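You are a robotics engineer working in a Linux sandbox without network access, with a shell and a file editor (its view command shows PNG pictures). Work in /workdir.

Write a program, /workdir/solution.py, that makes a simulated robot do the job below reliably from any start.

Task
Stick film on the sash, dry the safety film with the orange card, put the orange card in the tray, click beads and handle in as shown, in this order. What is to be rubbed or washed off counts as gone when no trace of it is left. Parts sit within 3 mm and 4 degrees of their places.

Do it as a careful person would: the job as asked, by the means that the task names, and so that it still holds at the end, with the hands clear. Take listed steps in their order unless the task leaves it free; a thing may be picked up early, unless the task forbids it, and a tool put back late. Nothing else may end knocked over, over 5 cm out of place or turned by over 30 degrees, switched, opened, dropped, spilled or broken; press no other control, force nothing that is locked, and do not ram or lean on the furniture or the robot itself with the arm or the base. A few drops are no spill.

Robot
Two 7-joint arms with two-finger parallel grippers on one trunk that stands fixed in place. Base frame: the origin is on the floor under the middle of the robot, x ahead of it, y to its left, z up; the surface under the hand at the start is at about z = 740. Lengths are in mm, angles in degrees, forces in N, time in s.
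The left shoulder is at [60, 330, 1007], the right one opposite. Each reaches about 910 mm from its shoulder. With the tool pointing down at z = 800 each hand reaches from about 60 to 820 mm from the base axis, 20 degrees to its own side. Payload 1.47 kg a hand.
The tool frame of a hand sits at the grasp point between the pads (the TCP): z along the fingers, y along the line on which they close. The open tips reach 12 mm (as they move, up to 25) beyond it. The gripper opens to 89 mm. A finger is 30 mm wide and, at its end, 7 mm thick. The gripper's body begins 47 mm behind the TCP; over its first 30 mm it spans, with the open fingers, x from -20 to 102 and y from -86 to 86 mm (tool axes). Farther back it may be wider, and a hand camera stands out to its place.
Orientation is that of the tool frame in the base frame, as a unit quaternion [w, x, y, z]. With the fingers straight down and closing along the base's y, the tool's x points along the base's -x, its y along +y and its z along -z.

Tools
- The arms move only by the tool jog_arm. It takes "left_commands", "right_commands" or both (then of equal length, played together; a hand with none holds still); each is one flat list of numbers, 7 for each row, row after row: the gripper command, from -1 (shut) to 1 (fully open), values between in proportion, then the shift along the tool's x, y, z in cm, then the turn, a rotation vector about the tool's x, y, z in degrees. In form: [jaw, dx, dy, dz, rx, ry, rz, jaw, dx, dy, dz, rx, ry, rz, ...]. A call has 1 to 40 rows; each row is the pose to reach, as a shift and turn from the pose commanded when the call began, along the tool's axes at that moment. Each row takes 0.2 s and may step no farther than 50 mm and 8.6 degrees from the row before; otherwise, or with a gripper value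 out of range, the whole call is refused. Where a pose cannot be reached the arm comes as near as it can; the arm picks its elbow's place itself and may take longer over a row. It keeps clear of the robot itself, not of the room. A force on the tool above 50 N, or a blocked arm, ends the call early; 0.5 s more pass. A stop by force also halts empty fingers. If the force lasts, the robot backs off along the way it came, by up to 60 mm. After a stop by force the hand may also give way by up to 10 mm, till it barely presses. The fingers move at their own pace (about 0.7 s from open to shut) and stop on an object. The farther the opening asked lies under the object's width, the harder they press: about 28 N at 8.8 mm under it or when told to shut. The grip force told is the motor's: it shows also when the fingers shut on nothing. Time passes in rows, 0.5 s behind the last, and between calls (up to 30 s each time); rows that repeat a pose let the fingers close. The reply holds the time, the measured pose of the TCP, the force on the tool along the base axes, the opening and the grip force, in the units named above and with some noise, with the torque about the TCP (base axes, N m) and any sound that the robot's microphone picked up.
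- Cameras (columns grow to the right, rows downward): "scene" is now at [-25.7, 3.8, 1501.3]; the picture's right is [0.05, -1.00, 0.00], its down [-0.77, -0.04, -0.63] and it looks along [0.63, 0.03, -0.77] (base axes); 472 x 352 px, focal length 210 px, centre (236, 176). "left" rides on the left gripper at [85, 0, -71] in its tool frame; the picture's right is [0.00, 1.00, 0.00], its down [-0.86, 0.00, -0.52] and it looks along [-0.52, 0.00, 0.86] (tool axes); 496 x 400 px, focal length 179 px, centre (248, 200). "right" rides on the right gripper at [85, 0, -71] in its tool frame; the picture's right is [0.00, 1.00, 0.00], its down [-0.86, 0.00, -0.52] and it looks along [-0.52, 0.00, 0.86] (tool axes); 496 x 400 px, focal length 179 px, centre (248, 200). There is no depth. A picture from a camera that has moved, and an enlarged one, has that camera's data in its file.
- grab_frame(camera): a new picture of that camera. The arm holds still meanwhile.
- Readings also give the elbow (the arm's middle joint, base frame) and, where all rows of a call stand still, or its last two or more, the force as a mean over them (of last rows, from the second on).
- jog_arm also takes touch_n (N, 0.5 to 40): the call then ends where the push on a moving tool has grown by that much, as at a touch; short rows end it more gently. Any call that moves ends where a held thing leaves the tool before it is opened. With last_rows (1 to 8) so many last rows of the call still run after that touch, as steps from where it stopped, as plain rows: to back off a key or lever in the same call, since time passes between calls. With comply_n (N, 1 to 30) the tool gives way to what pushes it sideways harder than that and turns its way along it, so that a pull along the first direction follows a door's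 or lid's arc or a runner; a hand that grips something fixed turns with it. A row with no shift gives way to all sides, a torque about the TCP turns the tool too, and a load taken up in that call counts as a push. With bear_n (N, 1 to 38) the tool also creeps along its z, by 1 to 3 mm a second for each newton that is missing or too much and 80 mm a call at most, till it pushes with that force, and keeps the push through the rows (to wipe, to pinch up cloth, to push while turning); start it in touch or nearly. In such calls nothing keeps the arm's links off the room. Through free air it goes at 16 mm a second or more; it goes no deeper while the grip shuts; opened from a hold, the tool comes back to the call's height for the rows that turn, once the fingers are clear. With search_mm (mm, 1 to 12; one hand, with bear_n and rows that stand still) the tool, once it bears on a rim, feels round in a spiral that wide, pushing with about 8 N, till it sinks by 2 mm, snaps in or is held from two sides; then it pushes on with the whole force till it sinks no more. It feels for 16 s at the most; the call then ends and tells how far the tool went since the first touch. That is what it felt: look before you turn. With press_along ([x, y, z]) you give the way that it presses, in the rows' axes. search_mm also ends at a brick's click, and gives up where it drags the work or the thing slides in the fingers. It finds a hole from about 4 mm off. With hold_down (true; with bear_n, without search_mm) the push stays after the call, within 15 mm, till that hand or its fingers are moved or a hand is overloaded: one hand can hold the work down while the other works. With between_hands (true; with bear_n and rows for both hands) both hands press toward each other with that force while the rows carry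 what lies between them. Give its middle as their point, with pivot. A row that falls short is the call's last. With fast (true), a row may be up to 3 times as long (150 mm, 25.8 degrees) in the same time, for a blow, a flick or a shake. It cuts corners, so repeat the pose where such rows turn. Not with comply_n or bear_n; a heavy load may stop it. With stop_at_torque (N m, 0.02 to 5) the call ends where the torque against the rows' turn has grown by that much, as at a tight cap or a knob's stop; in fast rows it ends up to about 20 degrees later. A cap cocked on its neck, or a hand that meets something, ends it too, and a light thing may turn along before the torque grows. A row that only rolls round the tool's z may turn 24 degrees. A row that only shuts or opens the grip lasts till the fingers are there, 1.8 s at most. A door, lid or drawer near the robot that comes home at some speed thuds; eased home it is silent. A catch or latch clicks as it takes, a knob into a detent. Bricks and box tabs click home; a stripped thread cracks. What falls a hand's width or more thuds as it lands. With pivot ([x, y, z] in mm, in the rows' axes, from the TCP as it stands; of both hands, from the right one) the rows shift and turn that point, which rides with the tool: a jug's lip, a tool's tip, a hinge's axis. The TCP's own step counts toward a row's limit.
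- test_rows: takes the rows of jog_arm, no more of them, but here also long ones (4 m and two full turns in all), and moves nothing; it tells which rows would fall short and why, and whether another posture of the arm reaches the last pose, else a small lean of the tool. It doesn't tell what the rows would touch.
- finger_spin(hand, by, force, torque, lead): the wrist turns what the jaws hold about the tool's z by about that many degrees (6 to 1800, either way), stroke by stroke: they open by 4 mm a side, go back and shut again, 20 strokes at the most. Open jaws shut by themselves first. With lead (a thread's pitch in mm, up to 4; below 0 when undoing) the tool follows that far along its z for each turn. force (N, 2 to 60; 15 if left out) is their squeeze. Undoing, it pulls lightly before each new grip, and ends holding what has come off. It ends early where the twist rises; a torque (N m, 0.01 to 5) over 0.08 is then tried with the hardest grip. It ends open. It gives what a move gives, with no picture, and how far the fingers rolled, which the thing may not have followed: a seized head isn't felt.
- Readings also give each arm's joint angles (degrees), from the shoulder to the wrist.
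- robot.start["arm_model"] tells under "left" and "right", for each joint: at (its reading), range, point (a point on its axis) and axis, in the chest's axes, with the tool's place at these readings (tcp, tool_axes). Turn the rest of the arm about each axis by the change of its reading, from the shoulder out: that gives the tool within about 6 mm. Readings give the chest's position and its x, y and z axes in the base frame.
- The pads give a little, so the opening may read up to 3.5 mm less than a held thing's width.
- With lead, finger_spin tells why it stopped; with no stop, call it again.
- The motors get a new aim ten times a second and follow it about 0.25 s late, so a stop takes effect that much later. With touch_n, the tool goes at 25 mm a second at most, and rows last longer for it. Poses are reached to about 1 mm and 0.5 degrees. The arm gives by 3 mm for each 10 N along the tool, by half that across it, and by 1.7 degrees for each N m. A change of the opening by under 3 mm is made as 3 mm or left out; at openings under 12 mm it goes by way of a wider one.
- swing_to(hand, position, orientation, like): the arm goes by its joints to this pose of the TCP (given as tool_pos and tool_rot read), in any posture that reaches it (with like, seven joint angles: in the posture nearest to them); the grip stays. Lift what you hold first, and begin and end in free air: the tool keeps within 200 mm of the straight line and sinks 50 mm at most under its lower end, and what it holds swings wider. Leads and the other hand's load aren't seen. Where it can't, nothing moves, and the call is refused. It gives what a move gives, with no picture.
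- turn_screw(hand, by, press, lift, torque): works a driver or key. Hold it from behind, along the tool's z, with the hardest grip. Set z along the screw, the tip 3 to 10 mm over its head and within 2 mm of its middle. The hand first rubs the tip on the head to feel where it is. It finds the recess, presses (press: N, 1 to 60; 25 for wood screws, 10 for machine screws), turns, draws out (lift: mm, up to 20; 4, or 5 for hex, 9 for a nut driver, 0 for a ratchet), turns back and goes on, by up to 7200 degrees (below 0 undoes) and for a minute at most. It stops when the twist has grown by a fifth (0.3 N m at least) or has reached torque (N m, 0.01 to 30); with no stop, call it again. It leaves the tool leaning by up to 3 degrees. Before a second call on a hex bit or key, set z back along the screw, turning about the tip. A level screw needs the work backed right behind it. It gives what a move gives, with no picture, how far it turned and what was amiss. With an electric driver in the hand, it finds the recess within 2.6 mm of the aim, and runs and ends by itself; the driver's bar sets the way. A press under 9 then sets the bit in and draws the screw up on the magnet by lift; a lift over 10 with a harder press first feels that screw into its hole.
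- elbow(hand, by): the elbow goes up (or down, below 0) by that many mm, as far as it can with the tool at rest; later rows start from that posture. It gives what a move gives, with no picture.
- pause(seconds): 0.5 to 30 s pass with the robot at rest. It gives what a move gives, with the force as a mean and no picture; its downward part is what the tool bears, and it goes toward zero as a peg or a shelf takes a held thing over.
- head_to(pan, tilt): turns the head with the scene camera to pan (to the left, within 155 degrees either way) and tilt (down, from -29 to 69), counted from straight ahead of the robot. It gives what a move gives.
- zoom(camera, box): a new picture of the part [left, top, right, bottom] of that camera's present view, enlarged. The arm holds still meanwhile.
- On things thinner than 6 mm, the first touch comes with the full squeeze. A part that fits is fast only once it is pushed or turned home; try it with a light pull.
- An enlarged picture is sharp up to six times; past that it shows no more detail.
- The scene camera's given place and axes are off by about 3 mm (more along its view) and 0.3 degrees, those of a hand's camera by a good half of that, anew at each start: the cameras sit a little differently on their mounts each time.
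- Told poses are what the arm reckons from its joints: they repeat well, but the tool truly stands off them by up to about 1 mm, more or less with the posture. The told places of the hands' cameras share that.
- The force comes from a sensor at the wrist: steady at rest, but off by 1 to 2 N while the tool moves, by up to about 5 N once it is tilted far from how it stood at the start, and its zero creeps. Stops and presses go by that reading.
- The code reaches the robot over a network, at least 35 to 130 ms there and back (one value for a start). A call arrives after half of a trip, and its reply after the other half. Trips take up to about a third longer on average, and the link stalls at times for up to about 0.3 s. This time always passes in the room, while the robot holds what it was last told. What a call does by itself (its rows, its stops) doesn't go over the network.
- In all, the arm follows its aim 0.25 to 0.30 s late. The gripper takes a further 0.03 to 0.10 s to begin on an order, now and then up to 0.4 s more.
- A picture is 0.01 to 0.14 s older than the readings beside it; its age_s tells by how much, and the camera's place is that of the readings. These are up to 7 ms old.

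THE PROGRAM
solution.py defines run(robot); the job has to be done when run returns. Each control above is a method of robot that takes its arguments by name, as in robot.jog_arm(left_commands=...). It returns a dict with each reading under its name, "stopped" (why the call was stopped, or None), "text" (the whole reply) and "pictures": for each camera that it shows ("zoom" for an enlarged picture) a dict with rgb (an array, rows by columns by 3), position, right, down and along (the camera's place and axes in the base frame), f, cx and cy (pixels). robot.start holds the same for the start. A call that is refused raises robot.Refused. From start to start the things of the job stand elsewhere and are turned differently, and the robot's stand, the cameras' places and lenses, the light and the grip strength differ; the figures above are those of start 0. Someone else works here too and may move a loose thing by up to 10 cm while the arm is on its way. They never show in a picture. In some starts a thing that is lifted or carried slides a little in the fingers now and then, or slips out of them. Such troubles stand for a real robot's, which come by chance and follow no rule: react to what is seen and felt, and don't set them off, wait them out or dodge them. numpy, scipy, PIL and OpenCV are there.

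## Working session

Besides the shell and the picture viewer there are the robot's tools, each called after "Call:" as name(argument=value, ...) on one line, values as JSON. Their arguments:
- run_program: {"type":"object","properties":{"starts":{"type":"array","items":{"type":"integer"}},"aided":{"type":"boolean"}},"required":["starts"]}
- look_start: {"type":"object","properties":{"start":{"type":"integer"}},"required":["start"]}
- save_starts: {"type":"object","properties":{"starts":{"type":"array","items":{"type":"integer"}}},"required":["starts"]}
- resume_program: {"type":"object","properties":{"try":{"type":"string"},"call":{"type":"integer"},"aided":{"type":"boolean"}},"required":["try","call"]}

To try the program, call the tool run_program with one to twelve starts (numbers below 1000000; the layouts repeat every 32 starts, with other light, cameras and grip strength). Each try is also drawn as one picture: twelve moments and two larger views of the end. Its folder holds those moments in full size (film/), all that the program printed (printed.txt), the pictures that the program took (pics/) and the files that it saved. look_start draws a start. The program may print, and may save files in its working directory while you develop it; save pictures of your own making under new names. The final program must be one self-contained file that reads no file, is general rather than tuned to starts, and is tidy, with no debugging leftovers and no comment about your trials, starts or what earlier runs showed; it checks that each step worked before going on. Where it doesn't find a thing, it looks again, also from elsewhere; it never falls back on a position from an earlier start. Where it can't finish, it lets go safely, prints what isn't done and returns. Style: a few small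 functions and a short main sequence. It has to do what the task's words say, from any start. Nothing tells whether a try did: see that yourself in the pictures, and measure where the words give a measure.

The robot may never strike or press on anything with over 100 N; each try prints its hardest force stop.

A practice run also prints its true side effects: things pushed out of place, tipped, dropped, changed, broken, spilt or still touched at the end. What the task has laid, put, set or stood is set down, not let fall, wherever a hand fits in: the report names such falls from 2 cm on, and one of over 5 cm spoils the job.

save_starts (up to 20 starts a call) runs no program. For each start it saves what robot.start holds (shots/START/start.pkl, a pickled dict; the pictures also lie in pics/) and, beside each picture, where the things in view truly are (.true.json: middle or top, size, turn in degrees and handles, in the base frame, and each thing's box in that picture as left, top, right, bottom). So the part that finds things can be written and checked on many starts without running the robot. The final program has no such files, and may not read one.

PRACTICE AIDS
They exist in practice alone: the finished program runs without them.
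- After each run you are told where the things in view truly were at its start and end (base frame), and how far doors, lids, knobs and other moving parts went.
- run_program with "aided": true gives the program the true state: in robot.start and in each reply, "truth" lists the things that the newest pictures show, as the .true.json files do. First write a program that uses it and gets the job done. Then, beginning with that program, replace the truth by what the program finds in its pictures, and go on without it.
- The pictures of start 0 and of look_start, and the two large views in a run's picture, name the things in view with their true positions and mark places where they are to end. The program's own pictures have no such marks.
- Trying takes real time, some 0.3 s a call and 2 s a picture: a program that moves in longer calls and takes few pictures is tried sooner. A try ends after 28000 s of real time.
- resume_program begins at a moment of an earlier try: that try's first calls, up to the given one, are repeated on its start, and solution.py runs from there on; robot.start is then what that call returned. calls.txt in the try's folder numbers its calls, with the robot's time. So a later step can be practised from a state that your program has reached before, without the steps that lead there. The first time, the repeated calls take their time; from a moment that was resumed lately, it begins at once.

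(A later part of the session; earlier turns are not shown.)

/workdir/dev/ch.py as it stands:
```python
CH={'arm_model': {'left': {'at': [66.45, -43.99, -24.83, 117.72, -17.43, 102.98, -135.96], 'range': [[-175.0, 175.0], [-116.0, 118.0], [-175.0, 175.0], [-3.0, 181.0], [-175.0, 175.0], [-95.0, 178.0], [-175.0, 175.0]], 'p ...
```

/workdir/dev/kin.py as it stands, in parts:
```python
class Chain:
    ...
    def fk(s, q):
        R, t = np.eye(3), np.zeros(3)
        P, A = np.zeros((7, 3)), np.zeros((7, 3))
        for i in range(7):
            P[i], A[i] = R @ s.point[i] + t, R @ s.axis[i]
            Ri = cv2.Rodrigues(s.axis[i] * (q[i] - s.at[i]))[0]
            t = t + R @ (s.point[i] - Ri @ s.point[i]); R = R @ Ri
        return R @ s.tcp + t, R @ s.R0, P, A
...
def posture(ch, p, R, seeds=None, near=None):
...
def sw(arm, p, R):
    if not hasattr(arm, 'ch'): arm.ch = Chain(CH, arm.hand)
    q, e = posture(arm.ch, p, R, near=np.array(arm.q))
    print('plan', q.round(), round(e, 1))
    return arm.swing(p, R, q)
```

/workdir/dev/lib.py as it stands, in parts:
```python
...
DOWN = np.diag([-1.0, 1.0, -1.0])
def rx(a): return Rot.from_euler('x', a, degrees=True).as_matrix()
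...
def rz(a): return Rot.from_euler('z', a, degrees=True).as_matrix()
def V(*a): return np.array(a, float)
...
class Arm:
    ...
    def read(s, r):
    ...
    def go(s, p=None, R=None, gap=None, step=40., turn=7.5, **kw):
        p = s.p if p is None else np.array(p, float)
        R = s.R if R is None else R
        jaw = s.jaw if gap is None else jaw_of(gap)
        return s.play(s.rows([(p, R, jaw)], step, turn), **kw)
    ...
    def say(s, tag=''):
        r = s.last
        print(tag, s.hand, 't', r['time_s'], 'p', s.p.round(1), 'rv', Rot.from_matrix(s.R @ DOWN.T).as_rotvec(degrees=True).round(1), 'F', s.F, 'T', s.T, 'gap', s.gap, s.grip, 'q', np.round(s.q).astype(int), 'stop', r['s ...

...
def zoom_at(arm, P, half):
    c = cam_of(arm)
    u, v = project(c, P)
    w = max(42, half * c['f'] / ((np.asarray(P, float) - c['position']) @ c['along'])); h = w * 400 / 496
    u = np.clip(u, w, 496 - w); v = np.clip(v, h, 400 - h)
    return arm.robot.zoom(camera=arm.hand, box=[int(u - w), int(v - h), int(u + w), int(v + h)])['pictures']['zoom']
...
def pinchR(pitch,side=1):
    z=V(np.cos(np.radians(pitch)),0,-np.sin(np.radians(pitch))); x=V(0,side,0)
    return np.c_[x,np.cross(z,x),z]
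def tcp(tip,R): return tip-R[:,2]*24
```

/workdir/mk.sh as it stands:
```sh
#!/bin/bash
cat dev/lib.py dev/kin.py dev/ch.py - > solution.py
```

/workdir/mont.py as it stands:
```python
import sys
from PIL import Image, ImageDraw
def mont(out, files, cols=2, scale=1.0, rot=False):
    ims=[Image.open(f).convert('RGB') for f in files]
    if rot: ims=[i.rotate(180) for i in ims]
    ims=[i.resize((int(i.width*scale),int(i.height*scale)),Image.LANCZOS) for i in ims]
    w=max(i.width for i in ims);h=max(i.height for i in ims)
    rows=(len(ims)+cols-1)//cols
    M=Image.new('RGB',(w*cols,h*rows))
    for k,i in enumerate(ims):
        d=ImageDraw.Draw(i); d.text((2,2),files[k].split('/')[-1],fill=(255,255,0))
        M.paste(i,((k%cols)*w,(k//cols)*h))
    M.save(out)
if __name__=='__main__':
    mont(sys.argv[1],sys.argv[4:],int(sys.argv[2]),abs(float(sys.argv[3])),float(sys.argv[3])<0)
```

View /workdir/tmp/a.png

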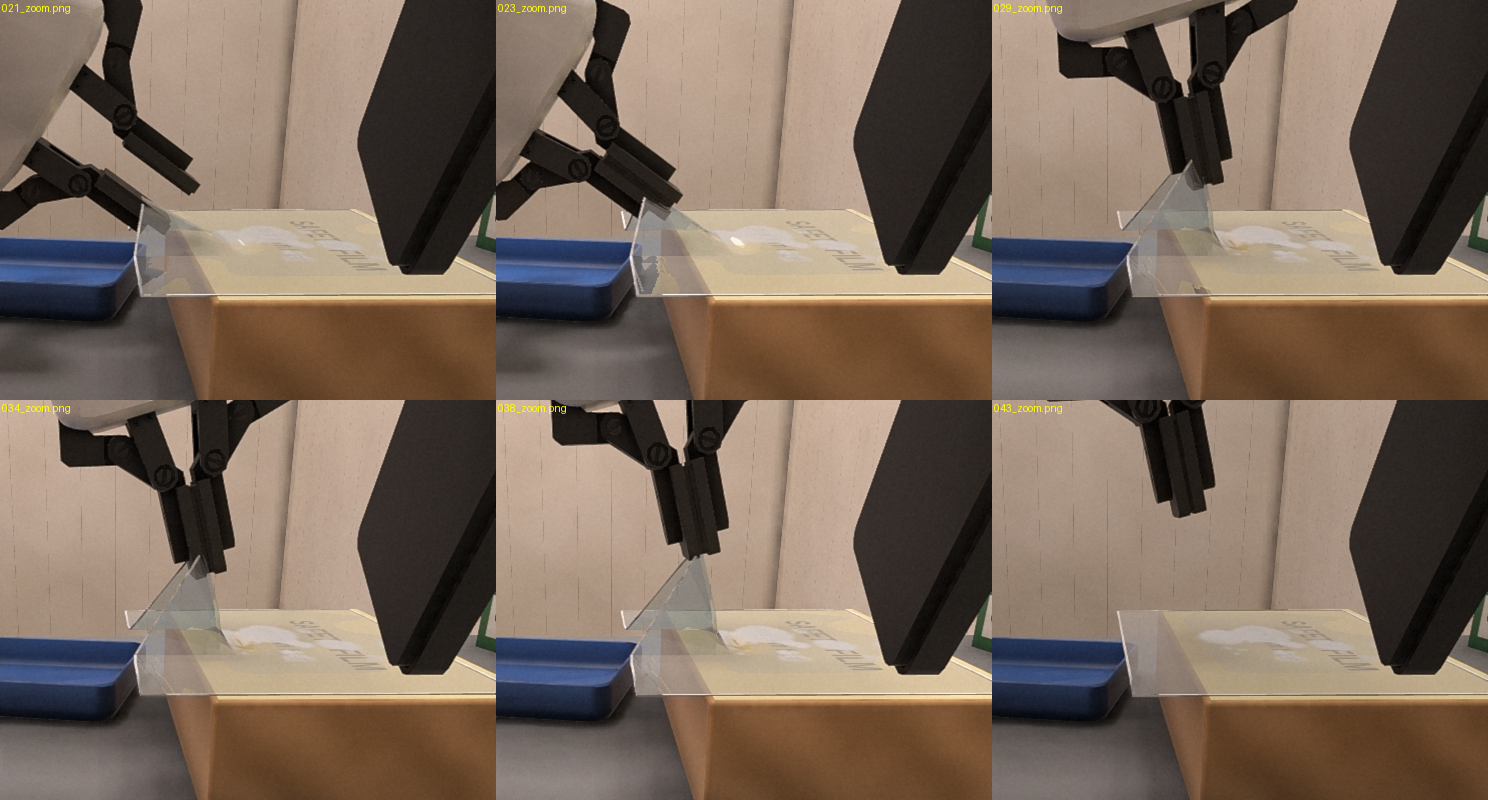

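```bash
cd /workdir; ./mk.sh <<'E'
def run(robot):
    L,Rr=Arm(robot,'left'),Arm(robot,'right')
    R=pinchR(35)
    y=135
    edge=V(576,y,790.3); H=V(621.3,y,790.3)
    def shot(): robot.zoom(camera='scene',box=[160,125,240,185]); zoom_at(Rr,V(630,200,810),130)
    L.go(L.p+V(0,0,70)); L.go(V(550,y,880)); L.go(V(550,y,826),gap=30)
    L.go(tcp(edge+V(14,0,4),R),R,gap=30,step=10); L.say()
    def at(a,r): 
        R=pinchR(a); return tcp(H-R[:,2]*r,R),R
    L.go(*at(35,22),gap=14,step=5); L.say(); 
    L.go(*at(35,22),gap=0); L.say(); shot()
    p,R=at(35,22)
    for dz in (2,4,6,9,12,16,20,25):
        L.go(p+V(0,-dz*dz/130,dz),R); L.say(dz)
        if dz in (12,25): shot()
E
```

```text
(no output)
```

Call:
resume_program(try="005_start0", call=13)

```text
start 0: the program ran to its end; ended at 33 s after 20 calls; force stops 0; side effects: sash film is still touched; picture: runs/009_start0/film.png
truly, at the start (base frame, mm): safety film middle [644.0, 210.0, 790.0], turned -90.0 degrees; orange card middle [463.0, 135.0, 785.0], turned -90.0 degrees; tray top [512.0, 312.0, 744.0], turned -102.0 degrees; long bead middle [778.0, -457.0, 745.0], turned -91.0 degrees; short bead middle [423.0, -88.0, 745.0], turned -173.0 degrees; long bead middle [735.0, -358.0, 745.0], turned -88.0 degrees; short bead middle [438.0, -338.0, 745.0], turned 168.0 degrees; sash handle middle [617.0, -383.0, 749.0], turned 42.0 degrees; small sash middle [590.0, -100.0, 773.0], turned -90.0 degrees
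truly, at the end (base frame, mm): safety film middle [643.0, 205.0, 813.0], turned -89.0 degrees; orange card middle [455.0, 135.0, 784.0], turned -90.0 degrees; tray top [512.0, 312.0, 744.0], turned -102.0 degrees; long bead middle [778.0, -457.0, 745.0], turned -91.0 degrees; short bead middle [423.0, -88.0, 745.0], turned -173.0 degrees; long bead middle [735.0, -358.0, 745.0], turned -88.0 degrees; short bead middle [438.0, -338.0, 745.0], turned 168.0 degrees; sash handle middle [617.0, -383.0, 749.0], turned 42.0 degrees; small sash middle [590.0, -100.0, 773.0], turned -90.0 degrees; drip tray middle [512.0, 312.0, 751.0], turned -102.0 degrees; sash leaflet middle [910.0, -102.0, 873.0], turned -92.0 degrees; glazing packer box middle [910.0, 390.0, 766.0], turned -81.0 degrees; frame primer tub middle [1010.0, 200.0, 785.0], turned -78.0 degrees
 left t 23.8 p [570.3 134.8 808. ] rv [ 42.8 -42.9 -82.2] F [-0.1 -0.4  1.9] T [0.03 0.21 0.03] gap 29.5 0.0 q [-92 -56 118 143  -5 -36 153] stop None {}
 left t 25.2 p [583.6 135.2 817.2] rv [ 43.  -42.9 -82.6] F [0.2 0.  1.9] T [ 0.    0.24 -0.01] gap 13.7 0.1 q [-94 -54 117 141  -7 -34 152] stop None {}
 left t 26.1 p [583.5 135.1 817.1] rv [ 42.8 -42.8 -82.5] F [-0.3 -0.1  1.8] T [ 0.01  0.24 -0.01] gap 0.4 23.6 q [-94 -54 117 141  -7 -34 152] stop None {}
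2 left t 27.1 p [583.6 135.1 817.4] rv [ 42.8 -42.7 -82.6] F [0.3 1.7 0.2] T [ 0.    0.3  -0.04] gap 0.4 23.2 q [-94 -54 117 141  -7 -34 152] stop None {}
4 left t 27.9 p [583.6 135.  820.1] rv [ 42.7 -42.7 -82.6] F [ 0.3  2.2 -1.8] T [0.02 0.36 0.02] gap 0.4 23.6 q [-94 -53 117 141  -8 -34 152] stop None {}
6 left t 28.7 p [583.3 135.7 823.7] rv [ 43.1 -43.2 -82.2] F [-0.6  3.8  0.2] T [ 0.1   0.35 -0.04] gap 0.4 23.3 q [-93 -53 116 142  -7 -34 152] stop None {}
9 left t 29.6 p [583.6 135.1 826.4] rv [ 43.2 -42.8 -82.3] F [-0.8  4.   1. ] T [ 0.11  0.25 -0.05] gap 0.4 23.4 q [-93 -53 116 142  -7 -33 152] stop None {}
12 left t 30.5 p [584.4 134.8 828.8] rv [ 42.8 -42.7 -82. ] F [-1.4  4.4  1.4] T [0.13 0.31 0.11] gap 0.4 23.8 q [-93 -52 116 142  -8 -32 151] stop None {}
16 left t 31.4 p [583.9 129.8 832.7] rv [ 42.7 -43.4 -82.8] F [0.  0.1 2.1] T [-0.01  0.25 -0.02] gap 0.4 23.2 q [-92 -52 115 142  -8 -33 151] stop None {}
20 left t 32.2 p [582.5 131.8 836.4] rv [ 42.5 -42.8 -82.5] F [ 0.5 -0.2  1.8] T [0.03 0.24 0.01] gap 0.4 23.6 q [-92 -50 115 142  -9 -32 150] stop None {}
25 left t 33.1 p [584.2 130.5 841.7] rv [ 43.3 -42.7 -82.1] F [ 0.1 -0.1  1.9] T [ 0.02  0.23 -0.01] gap 0.4 23.5 q [-91 -50 114 142  -8 -31 150] stop None {}
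```

```bash
cd /workdir; P=runs/009_start0/pics; python3 mont.py tmp/a.png 4 -1 $P/*zoom.png; cat runs/008_start0/calls.txt | tail -23
```

```text
13 19.4 s grab_frame
14 20.8 s jog_arm
15 22.5 s jog_arm
16 22.5 s zoom
17 23.9 s jog_arm
18 24.0 s zoom
19 25.4 s jog_arm
20 26.8 s jog_arm
21 28.2 s jog_arm
22 29.6 s jog_arm
23 29.7 s zoom
24 30.5 s jog_arm
25 31.4 s jog_arm
26 32.3 s jog_arm
27 32.4 s zoom
28 33.2 s jog_arm
29 34.0 s jog_arm
30 34.8 s jog_arm
31 34.9 s zoom
32 35.7 s jog_arm
33 36.8 s jog_arm
34 37.6 s jog_arm
35 37.7 s zoom
```

View /workdir/tmp/a.png

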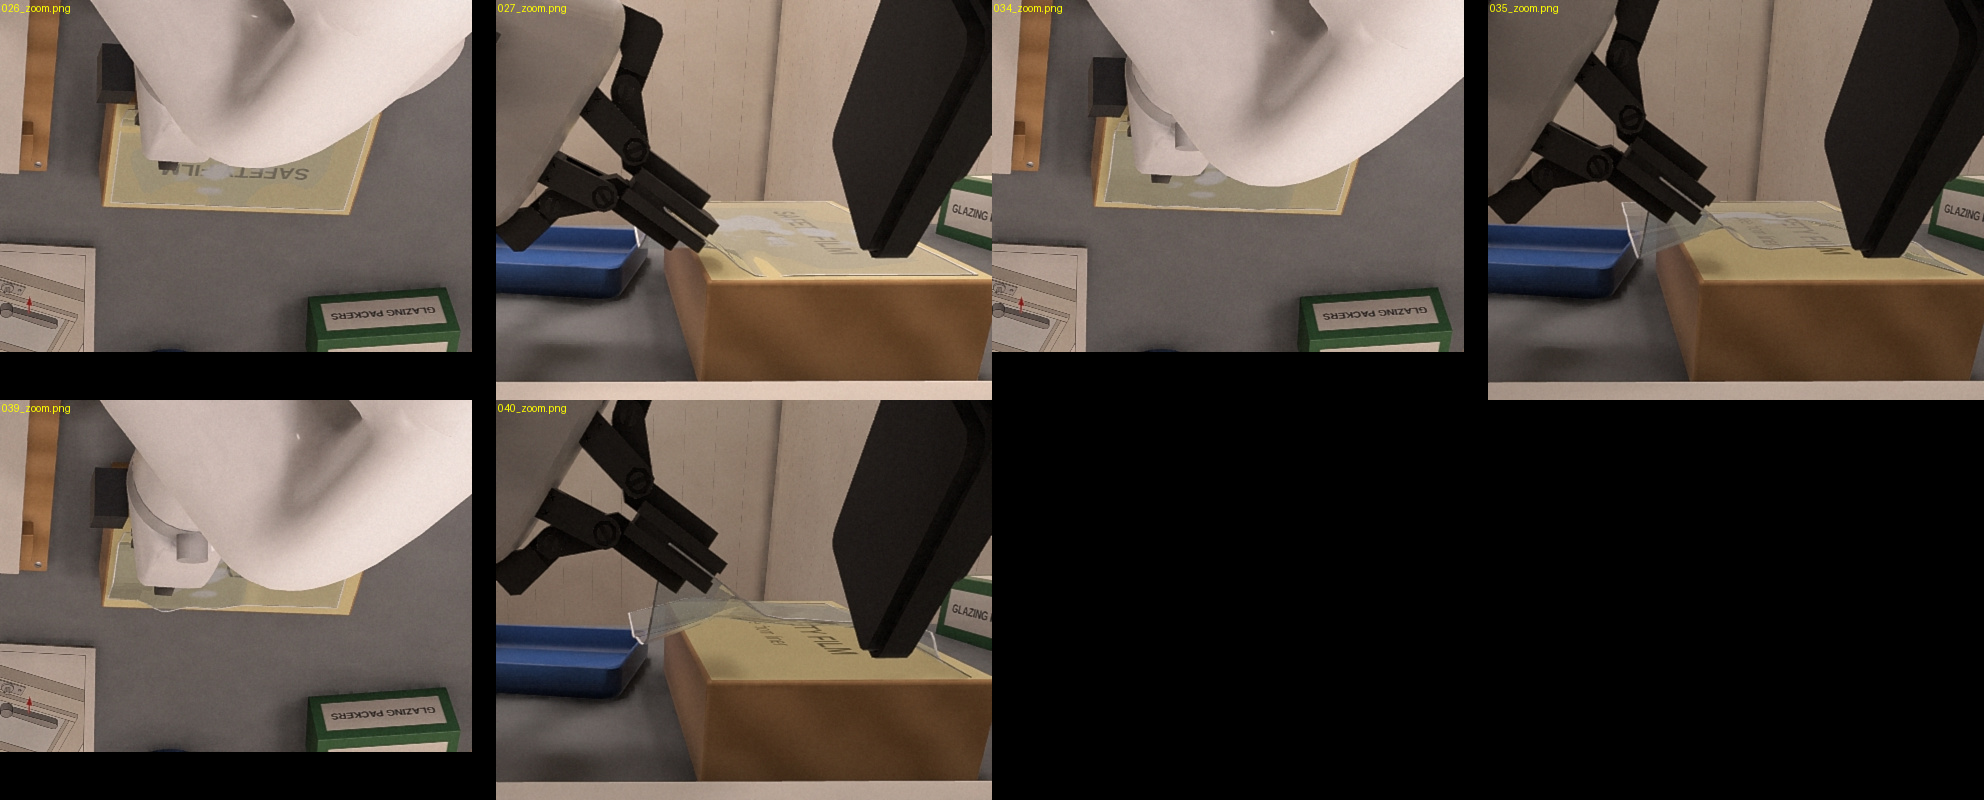

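```bash
cd /workdir; cat > t2.py <<'E'
import pickle
exec(open('dev/lib.py').read()); exec(open('dev/kin.py').read()); exec(open('dev/ch.py').read())
np.set_printoptions(precision=0,suppress=True,linewidth=160)
ch=Chain(CH,'left')
for pitch in (35,50):
  for side in (1,-1):
    for x,y in ((526,225),(526,375),(626,225),(626,375),(472,-85),(472,65),(572,-85),(572,65)):
        R=pinchR(pitch,side); p=tcp(V(x+20,y,800),R)
        q,e=posture(ch,p,R); P=ch.fk(np.radians(q))[2]
        print(pitch,side,x,y,q,round(e,1),'elbow',P[3],'wrist',P[4],P[6])
E
python3 t2.py
```

```text
35 1 526 225 [ 15.  29.  11. 154.  26. -60.  86.] 0.0 elbow [ 239.  272. 1238.] wrist [281. 220. 893.] [404. 225. 900.]
35 1 526 375 [-22.  28.  12. 158.  -7. -60.  82.] 0.0 elbow [ 234.  389. 1241.] wrist [281. 365. 894.] [404. 375. 900.]
35 1 626 225 [  9.  35.  12. 136.  26. -49.  77.] 0.0 elbow [ 267.  287. 1217.] wrist [382. 208. 895.] [504. 225. 900.]
35 1 626 375 [-25.  35.  19. 140.  -1. -47.  77.] 0.0 elbow [ 256.  401. 1220.] wrist [382. 358. 895.] [504. 375. 900.]
35 1 472 -85 [  50.   28.    7.  119.  -97.   46. -133.] 0.3 elbow [ 173.  186. 1242.] wrist [ 302.  -33. 1001.] [349. -85. 900.]
35 1 472 65 [ 53.  33.   6. 140.  63. -54.  80.] 0.0 elbow [ 178.  163. 1223.] wrist [227.  52. 894.] [350.  65. 900.]
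35 1 572 -85 [ 54.  56.   7.  84.  89. -49.  38.] 0.0 elbow [ 214.  105. 1127.] wrist [ 343. -145.  917.] [450. -85. 900.]
35 1 572 65 [ 44.  39.   3. 125.  58. -46.  72.] 0.0 elbow [ 219.  172. 1203.] wrist [329.  41. 896.] [450.  65. 900.]
35 -1 526 225 [ 54.  32. -31. 156.  15. -54. -70.] 0.0 elbow [ 196.  190. 1231.] wrist [283. 251. 897.] [404. 225. 900.]
35 -1 526 375 [ 13.  31. -26. 157. -17. -63. -77.] 0.0 elbow [ 251.  308. 1234.] wrist [282. 392. 895.] [404. 375. 900.]
35 -1 626 225 [ 49.  40. -36. 138.   3. -43. -63.] 0.0 elbow [ 228.  184. 1205.] wrist [385. 259. 900.] [504. 225. 900.]
35 -1 626 375 [ 14.  36. -26. 138. -19. -51. -69.] 0.0 elbow [ 272.  301. 1214.] wrist [383. 402. 897.] [504. 375. 900.]
35 -1 472 -85 [  65.   49.    5.  101.   90.  -53. -128.] 0.0 elbow [ 164.   98. 1162.] wrist [ 236. -132.  906.] [350. -85. 900.]
35 -1 472 65 [  27.   13.   16.  141. -117.   41.   59.] 0.0 elbow [ 155.  265. 1281.] wrist [ 308.  104. 1009.] [350.  65. 900.]
35 -1 572 -85 [  55.   56.    7.   84.   90.  -48. -142.] 0.1 elbow [ 213.  105. 1127.] wrist [ 343. -145.  917.] [450. -85. 900.]
35 -1 572 65 [ 92.  53. -57. 136.  11. -24. -39.] 0.0 elbow [  94.   77. 1160.] wrist [343. 124. 916.] [450.  65. 900.]
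50 1 526 225 [ 18.  16.   8. 151.  39. -30.  74.] 0.0 elbow [ 181.  283. 1275.] wrist [316. 204. 960.] [434. 225. 933.]
50 1 526 375 [-23.  13.  13. 156.  -8. -29.  88.] 0.0 elbow [ 173.  365. 1280.] wrist [314. 372. 959.] [434. 375. 933.]
50 1 626 225 [ 18.  27.   4. 129.  48. -20.  59.] 0.0 elbow [ 228.  272. 1246.] wrist [422. 186. 965.] [534. 225. 933.]
50 1 626 375 [-27.  26.  26. 135.  20. -20.  62.] 0.0 elbow [ 222.  386. 1250.] wrist [421. 339. 964.] [534. 375. 933.]
50 1 472 -85 [115.  57. -64. 120.  44.  15. 122.] 0.0 elbow [  -6.   77. 1148.] wrist [269. -45. 966.] [380. -85. 933.]
50 1 472 65 [ 51.  25.   5. 132.  87. -34.  51.] 0.4 elbow [ 164.  196. 1252.] wrist [273.  18. 969.] [380.  65. 933.]
50 1 572 -85 [ 94.  58. -56. 105.  38.  15. 119.] 0.0 elbow [  84.   64. 1139.] wrist [367. -48. 965.] [480. -85. 933.]
50 1 572 65 [ 39.  34.   7. 111.  95. -31.  29.] 0.0 elbow [ 217.  194. 1219.] wrist [390.  -2. 984.] [480.  65. 933.]
50 -1 526 225 [ 61.  19. -43. 154.   6. -25. -72.] 0.0 elbow [ 154.  233. 1272.] wrist [317. 248. 961.] [434. 225. 933.]
50 -1 526 375 [ 11.  15. -25. 155. -27. -31. -73.] 0.0 elbow [ 183.  329. 1278.] wrist [316. 397. 961.] [434. 375. 933.]
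50 -1 626 225 [ 44.  29. -37. 133. -22. -18. -50.] 0.0 elbow [ 211.  228. 1243.] wrist [427. 274. 970.] [534. 225. 933.]
50 -1 626 375 [  5.  26. -19. 133. -40. -22. -56.] 0.0 elbow [ 233.  333. 1249.] wrist [424. 417. 967.] [534. 375. 933.]
50 -1 472 -85 [ 45.  26.   6. 116. -75.  34.  24.] 0.4 elbow [ 178.  202. 1249.] wrist [ 342.  -16. 1028.] [380. -85. 933.]
50 -1 472 65 [ 26.  11.   9. 137. -97.  23.  35.] 0.0 elbow [ 153.  276. 1284.] wrist [ 351.  128. 1035.] [380.  65. 933.]
50 -1 572 -85 [ 46.  35.  -4. 102. -66.  27.  10.] 0.4 elbow [ 211.  180. 1215.] wrist [ 428.  -10. 1016.] [480. -85. 933.]
50 -1 572 65 [ 79.  35. -53. 130. -28.  -7. -22.] 0.0 elbow [ 139.  147. 1228.] wrist [396. 135. 989.] [480.  65. 933.]
```

```bash
cd /workdir; ./mk.sh <<'E'
def run(robot):
    L,Rr=Arm(robot,'left'),Arm(robot,'right')
    sw(Rr,V(560,-60,860),rx(35)@rz(-90)@rz(180)@DOWN); Rr.say()
    A=40; R=pinchR(A)
    y=280
    edge=V(576,y,790.3); H=V(621.3,y,790.3)
    def shot(P=V(630,210,830)): robot.zoom(camera='scene',box=[160,115,250,182]); zoom_at(Rr,P,150); robot.grab_frame(camera='left')
    sw(L,V(520,y,900),R); L.say()
    L.go(V(550,y,826),gap=30)
    L.go(tcp(edge+V(14,0,4),R),R,gap=30,step=10); L.say()
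    def at(a,r): 
        R=pinchR(a); return tcp(H-R[:,2]*r,R),R
    L.go(*at(A,22),gap=14,step=5); L.say(); 
    L.go(*at(A,22),gap=0); L.say(); 
    p,R=at(A,22)
    for dz in (5,10,15,25):
        L.go(p+V(0,dz*dz/130,dz),R,step=2.5); L.say(dz)
    shot()
    L.go(p+V(5,5,60),R,step=5); L.say(); shot()
    L.go(p+V(5,5,130),R,step=10); L.say(); shot(V(630,210,880))
E
```

```text
(no output)
```

Call:
run_program(starts=[0])

```text
start 0: the program ran to its end; ended at 26 s after 21 calls; force stops 0; side effects: sash film is still touched; picture: runs/010_start0/film.png
truly, at the start (base frame, mm): safety film middle [644.0, 210.0, 790.0], turned -90.0 degrees; orange card middle [463.0, 135.0, 785.0], turned -90.0 degrees; tray top [512.0, 312.0, 744.0], turned -102.0 degrees; long bead middle [778.0, -457.0, 745.0], turned -91.0 degrees; short bead middle [423.0, -88.0, 745.0], turned -173.0 degrees; long bead middle [735.0, -358.0, 745.0], turned -88.0 degrees; short bead middle [438.0, -338.0, 745.0], turned 168.0 degrees; sash handle middle [617.0, -383.0, 749.0], turned 42.0 degrees; small sash middle [590.0, -100.0, 773.0], turned -90.0 degrees
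truly, at the end (base frame, mm): safety film middle [624.0, 241.0, 870.0], turned -128.0 degrees; orange card middle [463.0, 135.0, 785.0], turned -90.0 degrees; tray top [512.0, 312.0, 744.0], turned -102.0 degrees; long bead middle [778.0, -457.0, 745.0], turned -91.0 degrees; short bead middle [423.0, -88.0, 745.0], turned -173.0 degrees; long bead middle [735.0, -358.0, 745.0], turned -88.0 degrees; short bead middle [438.0, -338.0, 745.0], turned 168.0 degrees; sash handle middle [617.0, -383.0, 749.0], turned 42.0 degrees; small sash middle [590.0, -100.0, 773.0], turned -90.0 degrees; drip tray middle [512.0, 312.0, 751.0], turned -102.0 degrees; sash leaflet middle [910.0, -102.0, 873.0], turned -92.0 degrees; glazing packer box middle [910.0, 390.0, 766.0], turned -81.0 degrees
plan [ 21.  21.  -2. 114.  51.  45.  72.] 0.2
 right t 5.2 p [560.4 -60.6 859.3] rv [ 27.5 -27.2  86.9] F [ 0.3 -1.   0.6] T [0.06 0.02 0.04] gap 88.8 0.1 q [ 21  21  -2 113  51  46  72] stop None {}
plan [ 19.  -1.  -3. 162.  23. -32.  81.] 0.0
 left t 10.3 p [519.7 279.9 900.2] rv [ 39.3 -39.1 -83.8] F [ 0.2 -0.4  1.5] T [0.04 0.18 0.04] gap 88.8 0.0 q [ 24  -1  -8 162  24 -33  80] stop None {}
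 left t 12.7 p [571.9 280.3 810.2] rv [ 39.  -39.  -83.6] F [0.2 0.1 1.8] T [ 0.    0.22 -0.02] gap 29.5 0.0 q [ 13  26  -3 150  10 -46  91] stop None {}
 left t 14.1 p [574.2 280.2 819.5] rv [ 37.9 -38.2 -84.8] F [-21.8   1.4   8.9] T [-0.04  0.4  -0.24] gap 15.1 4.1 q [ 13  23  -3 150  10 -41  90] stop None {}
 left t 14.9 p [585.5 279.7 820.1] rv [ 38.9 -38.8 -83.9] F [-25.3   1.4  11.4] T [-0.19  0.57 -0.41] gap 0.4 23.7 q [ 13  25  -3 148  10 -42  90] stop None {}
5 left t 15.9 p [585.7 279.8 820.3] rv [ 38.8 -38.8 -83.8] F [-23.9   0.3   5.4] T [ 0.08  0.78 -0.17] gap 0.8 23.8 q [ 13  25  -3 148  11 -42  90] stop None {}
10 left t 17.4 p [588.  279.4 824.1] rv [ 38.8 -38.2 -84.1] F [-13.2  -2.6  -7.3] T [ 0.32  0.93 -0.05] gap 2.9 25.3 q [ 13  24  -3 147  12 -40  89] stop None {}
15 left t 19.0 p [596.7 284.9 845.9] rv [ 40.8 -41.  -82.6] F [0.8 0.3 1.1] T [ 0.01  0.18 -0.01] gap 0.4 23.9 q [ 12  22  -3 147  10 -42  89] stop None {}
25 left t 20.6 p [585.  284.3 844.8] rv [ 39.1 -39.6 -83.6] F [ 0.4 -0.2  1.5] T [0.02 0.21 0.01] gap 0.4 23.6 q [ 12  20  -3 149  10 -39  89] stop None {}
 left t 23.1 p [591.4 285.  879.7] rv [ 39.1 -38.7 -83.5] F [ 0.2 -0.4  1.8] T [0.04 0.22 0.03] gap 0.4 23.5 q [ 14  13  -4 149  14 -32  85] stop None {}
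 left t 25.5 p [590.9 284.6 949.9] rv [ 38.9 -38.9 -83.8] F [0.  0.1 1.8] T [ 0.    0.2  -0.03] gap 0.4 23.5 q [ 21   0  -6 146  36 -19  65] stop None {}
```

```bash
cd /workdir; cat > last.sh <<'E'
#!/bin/bash
ls -d runs/*start* | tail -1
E
chmod +x last.sh; P=$(./last.sh)/pics; python3 mont.py tmp/a.png 3 1.2 $(ls $P/*.png | grep -v /000_)
```

```text
(no output)
```

View /workdir/tmp/a.png

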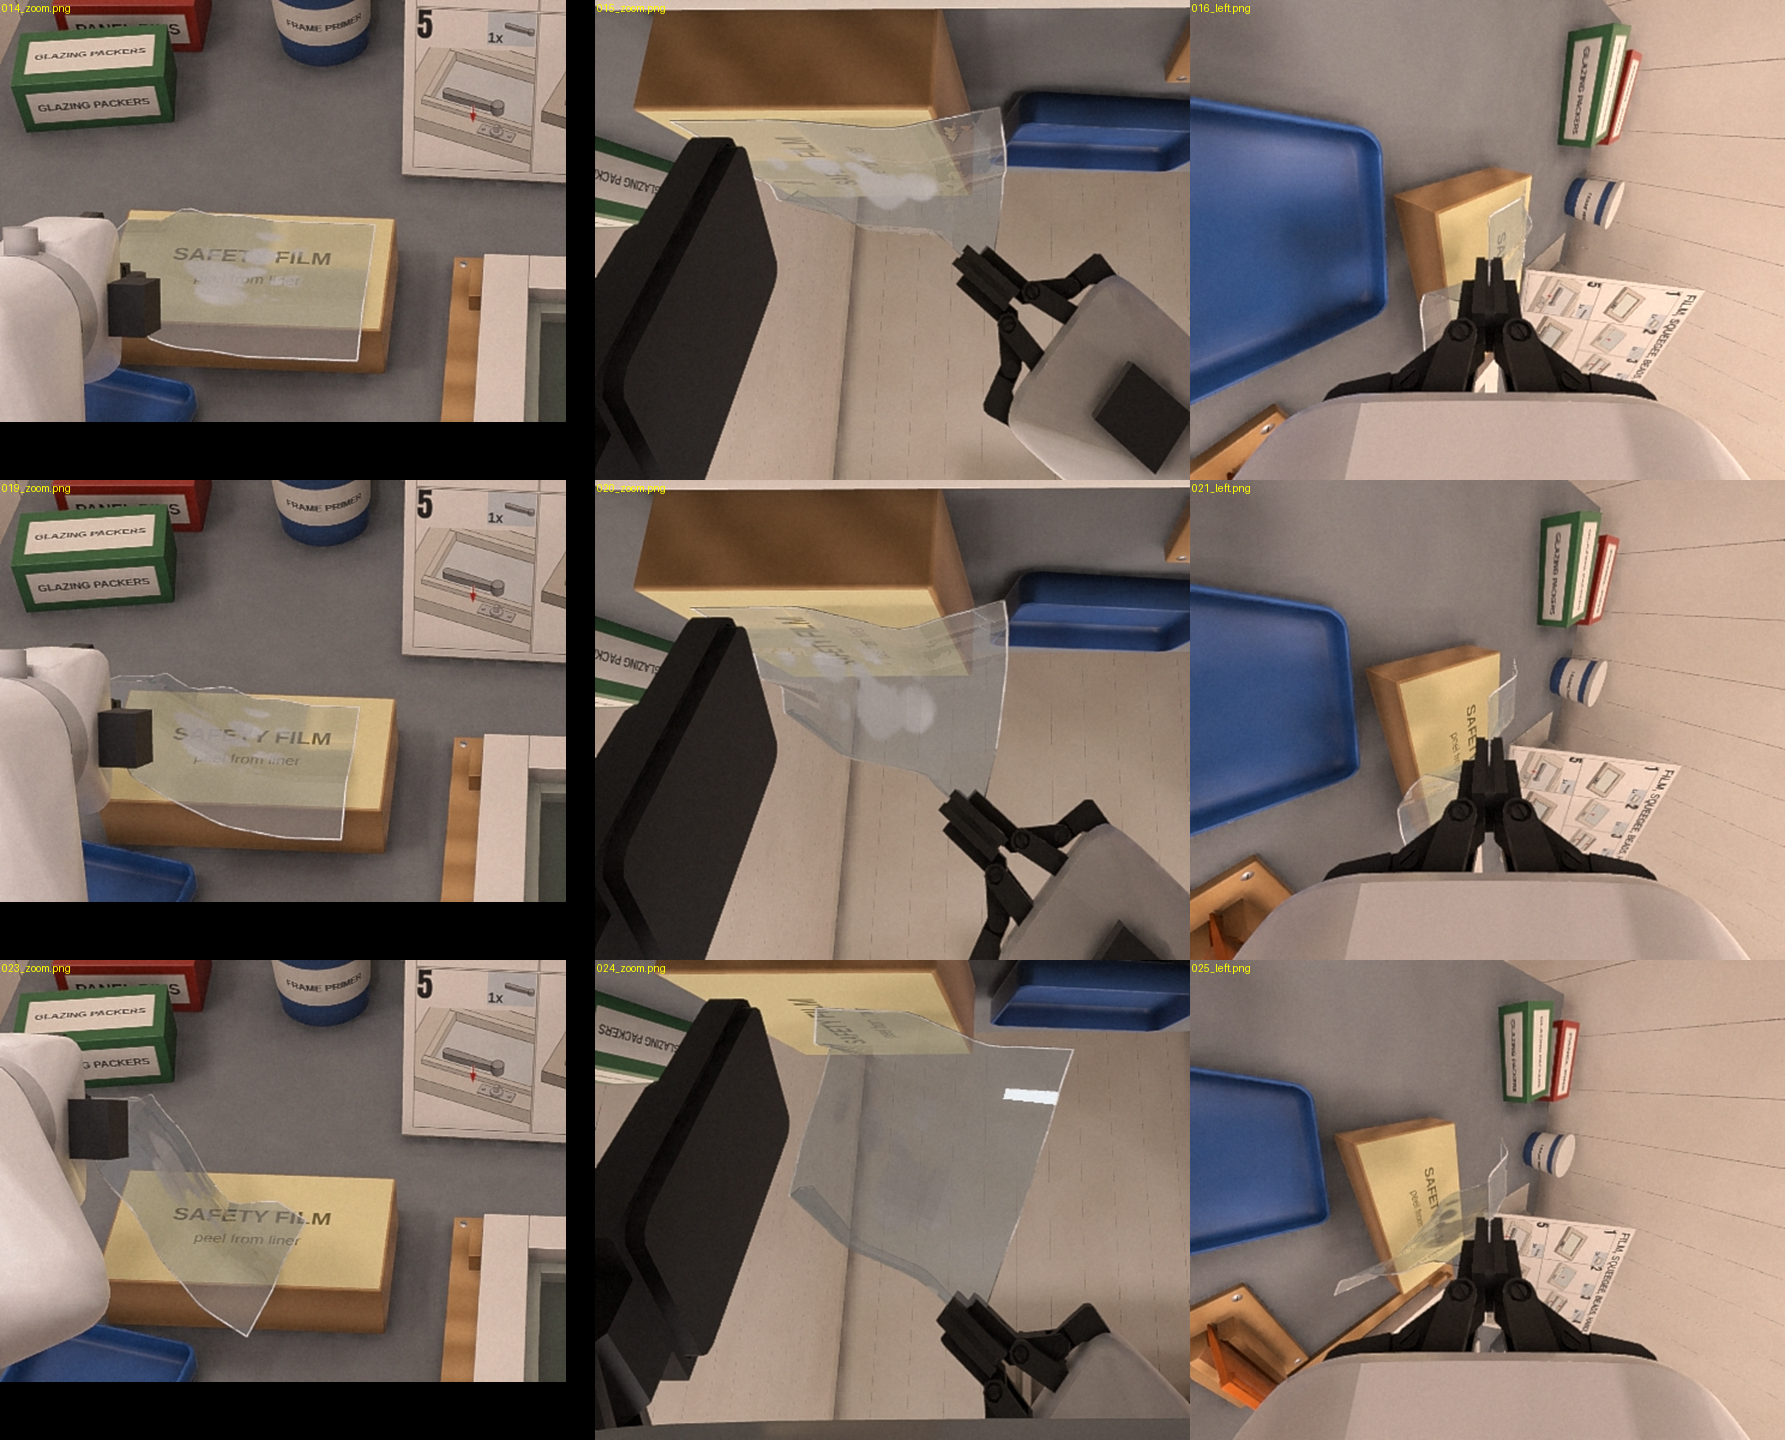

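```bash
cd /workdir; tail -3 runs/010_start0/calls.txt; ./mk.sh <<'E'
def run(robot):
    L,Rr=Arm(robot,'left'),Arm(robot,'right')
    sw(Rr,V(600,-330,880),rx(35)@rz(-90)@rz(180)@DOWN); Rr.say()
    A=40; R=pinchR(A)
    H=V(621.3-54,280-310,766.5)
    def shot(P=V(590,-100,790)): 
        r=robot.zoom(camera='scene',box=[225,140,310,204]); zoom_at(Rr,P,150)
        print([t for t in r['truth'] if 'film' in t['name']])
    p=tcp(H-R[:,2]*22,R)
    L.go(p+V(30,-40,190),R,step=15); L.say()
    for d in ((30,-40,130),(30,-40,90),(25,-30,60),(15,-15,30),(5,-5,10),(0,0,0)):
        L.go(p+V(*d),R,step=5); L.say(d); shot()
E
```

```text
19 25.6 s zoom
20 25.7 s zoom
21 25.8 s grab_frame
```

Call:
resume_program(try="010_start0", call=21, aided=true)

```text
start 0: the program ran to its end; ended at 47 s after 20 calls; force stops 0; side effects: sash film is still touched; picture: runs/011_start0/film.png
truly, at the start (base frame, mm): safety film middle [644.0, 210.0, 790.0], turned -90.0 degrees; orange card middle [463.0, 135.0, 785.0], turned -90.0 degrees; tray top [512.0, 312.0, 744.0], turned -102.0 degrees; long bead middle [778.0, -457.0, 745.0], turned -91.0 degrees; short bead middle [423.0, -88.0, 745.0], turned -173.0 degrees; long bead middle [735.0, -358.0, 745.0], turned -88.0 degrees; short bead middle [438.0, -338.0, 745.0], turned 168.0 degrees; sash handle middle [617.0, -383.0, 749.0], turned 42.0 degrees; small sash middle [590.0, -100.0, 773.0], turned -90.0 degrees
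truly, at the end (base frame, mm): safety film middle [593.0, -59.0, 786.0], turned -90.0 degrees; orange card middle [463.0, 135.0, 785.0], turned -90.0 degrees; tray top [512.0, 312.0, 744.0], turned -102.0 degrees; long bead middle [778.0, -457.0, 745.0], turned -91.0 degrees; short bead middle [423.0, -88.0, 745.0], turned -173.0 degrees; long bead middle [735.0, -358.0, 745.0], turned -88.0 degrees; short bead middle [438.0, -338.0, 745.0], turned 168.0 degrees; sash handle middle [617.0, -383.0, 749.0], turned 42.0 degrees; small sash middle [590.0, -100.0, 773.0], turned -90.0 degrees; drip tray middle [512.0, 312.0, 751.0], turned -102.0 degrees; sash leaflet middle [910.0, -102.0, 873.0], turned -92.0 degrees; sash stay box middle [880.0, -580.0, 766.0], turned -98.0 degrees; wood filler tub middle [1005.0, -460.0, 785.0], turned -95.0 degrees
plan [ -2.  25. -13. 102.  43.  69.  55.] 0.1
 right t 27.9 p [ 599.7 -329.2  880.1] rv [ 27.2 -27.6  87. ] F [ 0.3 -0.8  1.1] T [0.   0.05 0.05] gap 88.8 0.1 q [ -1  25 -13 103  43  69  54] stop None {}
 left t 33.4 p [560.2 -70.2 986.2] rv [ 38.8 -39.1 -83.8] F [ 0.  -0.4  1.7] T [0.04 0.2  0.03] gap 0.4 23.0 q [ 48  39  14  75 114 -55   1] stop None {}
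(30, -40, 130) left t 36.6 p [562.7 -69.5 926.5] rv [ 38.9 -39.  -83.8] F [ 0.  -0.1  1.8] T [0.02 0.21 0.  ] gap 0.4 23.0 q [ 50  42  11  82 109 -50  12] stop None {}
[{'name': 'safety film', 'centre': [595.0, -92.0, 846.0], 'size': [196.0, 136.0, 0.0], 'yaw': -118.0, 'tilt': 59, 'foot_top_z': [766.0, 926.0]}]
(30, -40, 90) left t 39.2 p [562.  -69.7 886.2] rv [ 39.4 -39.4 -83.7] F [ 0.  -0.1  1.8] T [0.01 0.2  0.  ] gap 0.4 23.8 q [ 52  44   8  86 104 -48  21] stop None {}
[{'name': 'safety film', 'centre': [603.0, -85.0, 826.0], 'size': [196.0, 136.0, 0.0], 'yaw': 179.0, 'tilt': 90, 'foot_top_z': [766.0, 886.0]}]
(25, -30, 60) left t 41.4 p [557.6 -60.4 856.2] rv [ 39.1 -39.1 -83.8] F [0.1 0.  2. ] T [-0.01  0.21 -0.02] gap 0.4 22.9 q [ 53  45   6  91 100 -45  28] stop None {}
[{'name': 'safety film', 'centre': [602.0, -94.0, 811.0], 'size': [196.0, 136.0, 0.0], 'yaw': -118.0, 'tilt': 55, 'foot_top_z': [766.0, 855.0]}]
(15, -15, 30) left t 43.7 p [545.7 -45.7 827.5] rv [ 38.9 -39.2 -83.9] F [-2.5  0.2  4.5] T [-0.02  0.22 -0.03] gap 0.4 23.3 q [ 57  44   2  99  94 -42  40] stop None {}
[{'name': 'safety film', 'centre': [607.0, -79.0, 801.0], 'size': [196.0, 136.0, 0.0], 'yaw': -88.0, 'tilt': 43, 'foot_top_z': [766.0, 836.0]}]
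(5, -5, 10) left t 45.7 p [534.4 -35.  804.1] rv [ 38.4 -38.5 -83.9] F [-3.6 -0.2  2.4] T [-0.02  0.31 -0.17] gap 0.4 23.5 q [ 58  45   1 104  89 -41  48] stop None {}
[{'name': 'safety film', 'centre': [595.0, -65.0, 789.0], 'size': [196.0, 136.0, 0.0], 'yaw': -87.0, 'tilt': 20, 'foot_top_z': [766.0, 812.0]}]
(0, 0, 0) left t 46.9 p [533.3 -30.3 796.4] rv [ 39.2 -39.2 -83.7] F [-3.2 -1.   2.5] T [-0.02  0.26 -0.05] gap 0.4 23.7 q [ 59  46   0 106  85 -42  53] stop None {}
[{'name': 'safety film', 'centre': [593.0, -59.0, 786.0], 'size': [196.0, 136.0, 0.0], 'yaw': -90.0, 'tilt': 20, 'foot_top_z': [766.0, 806.0]}]
```

```bash
cd /workdir; P=$(./last.sh)/pics; python3 mont.py tmp/a.png 4 1 $(ls $P/*.png | grep -v /000_)
```

```text
(no output)
```

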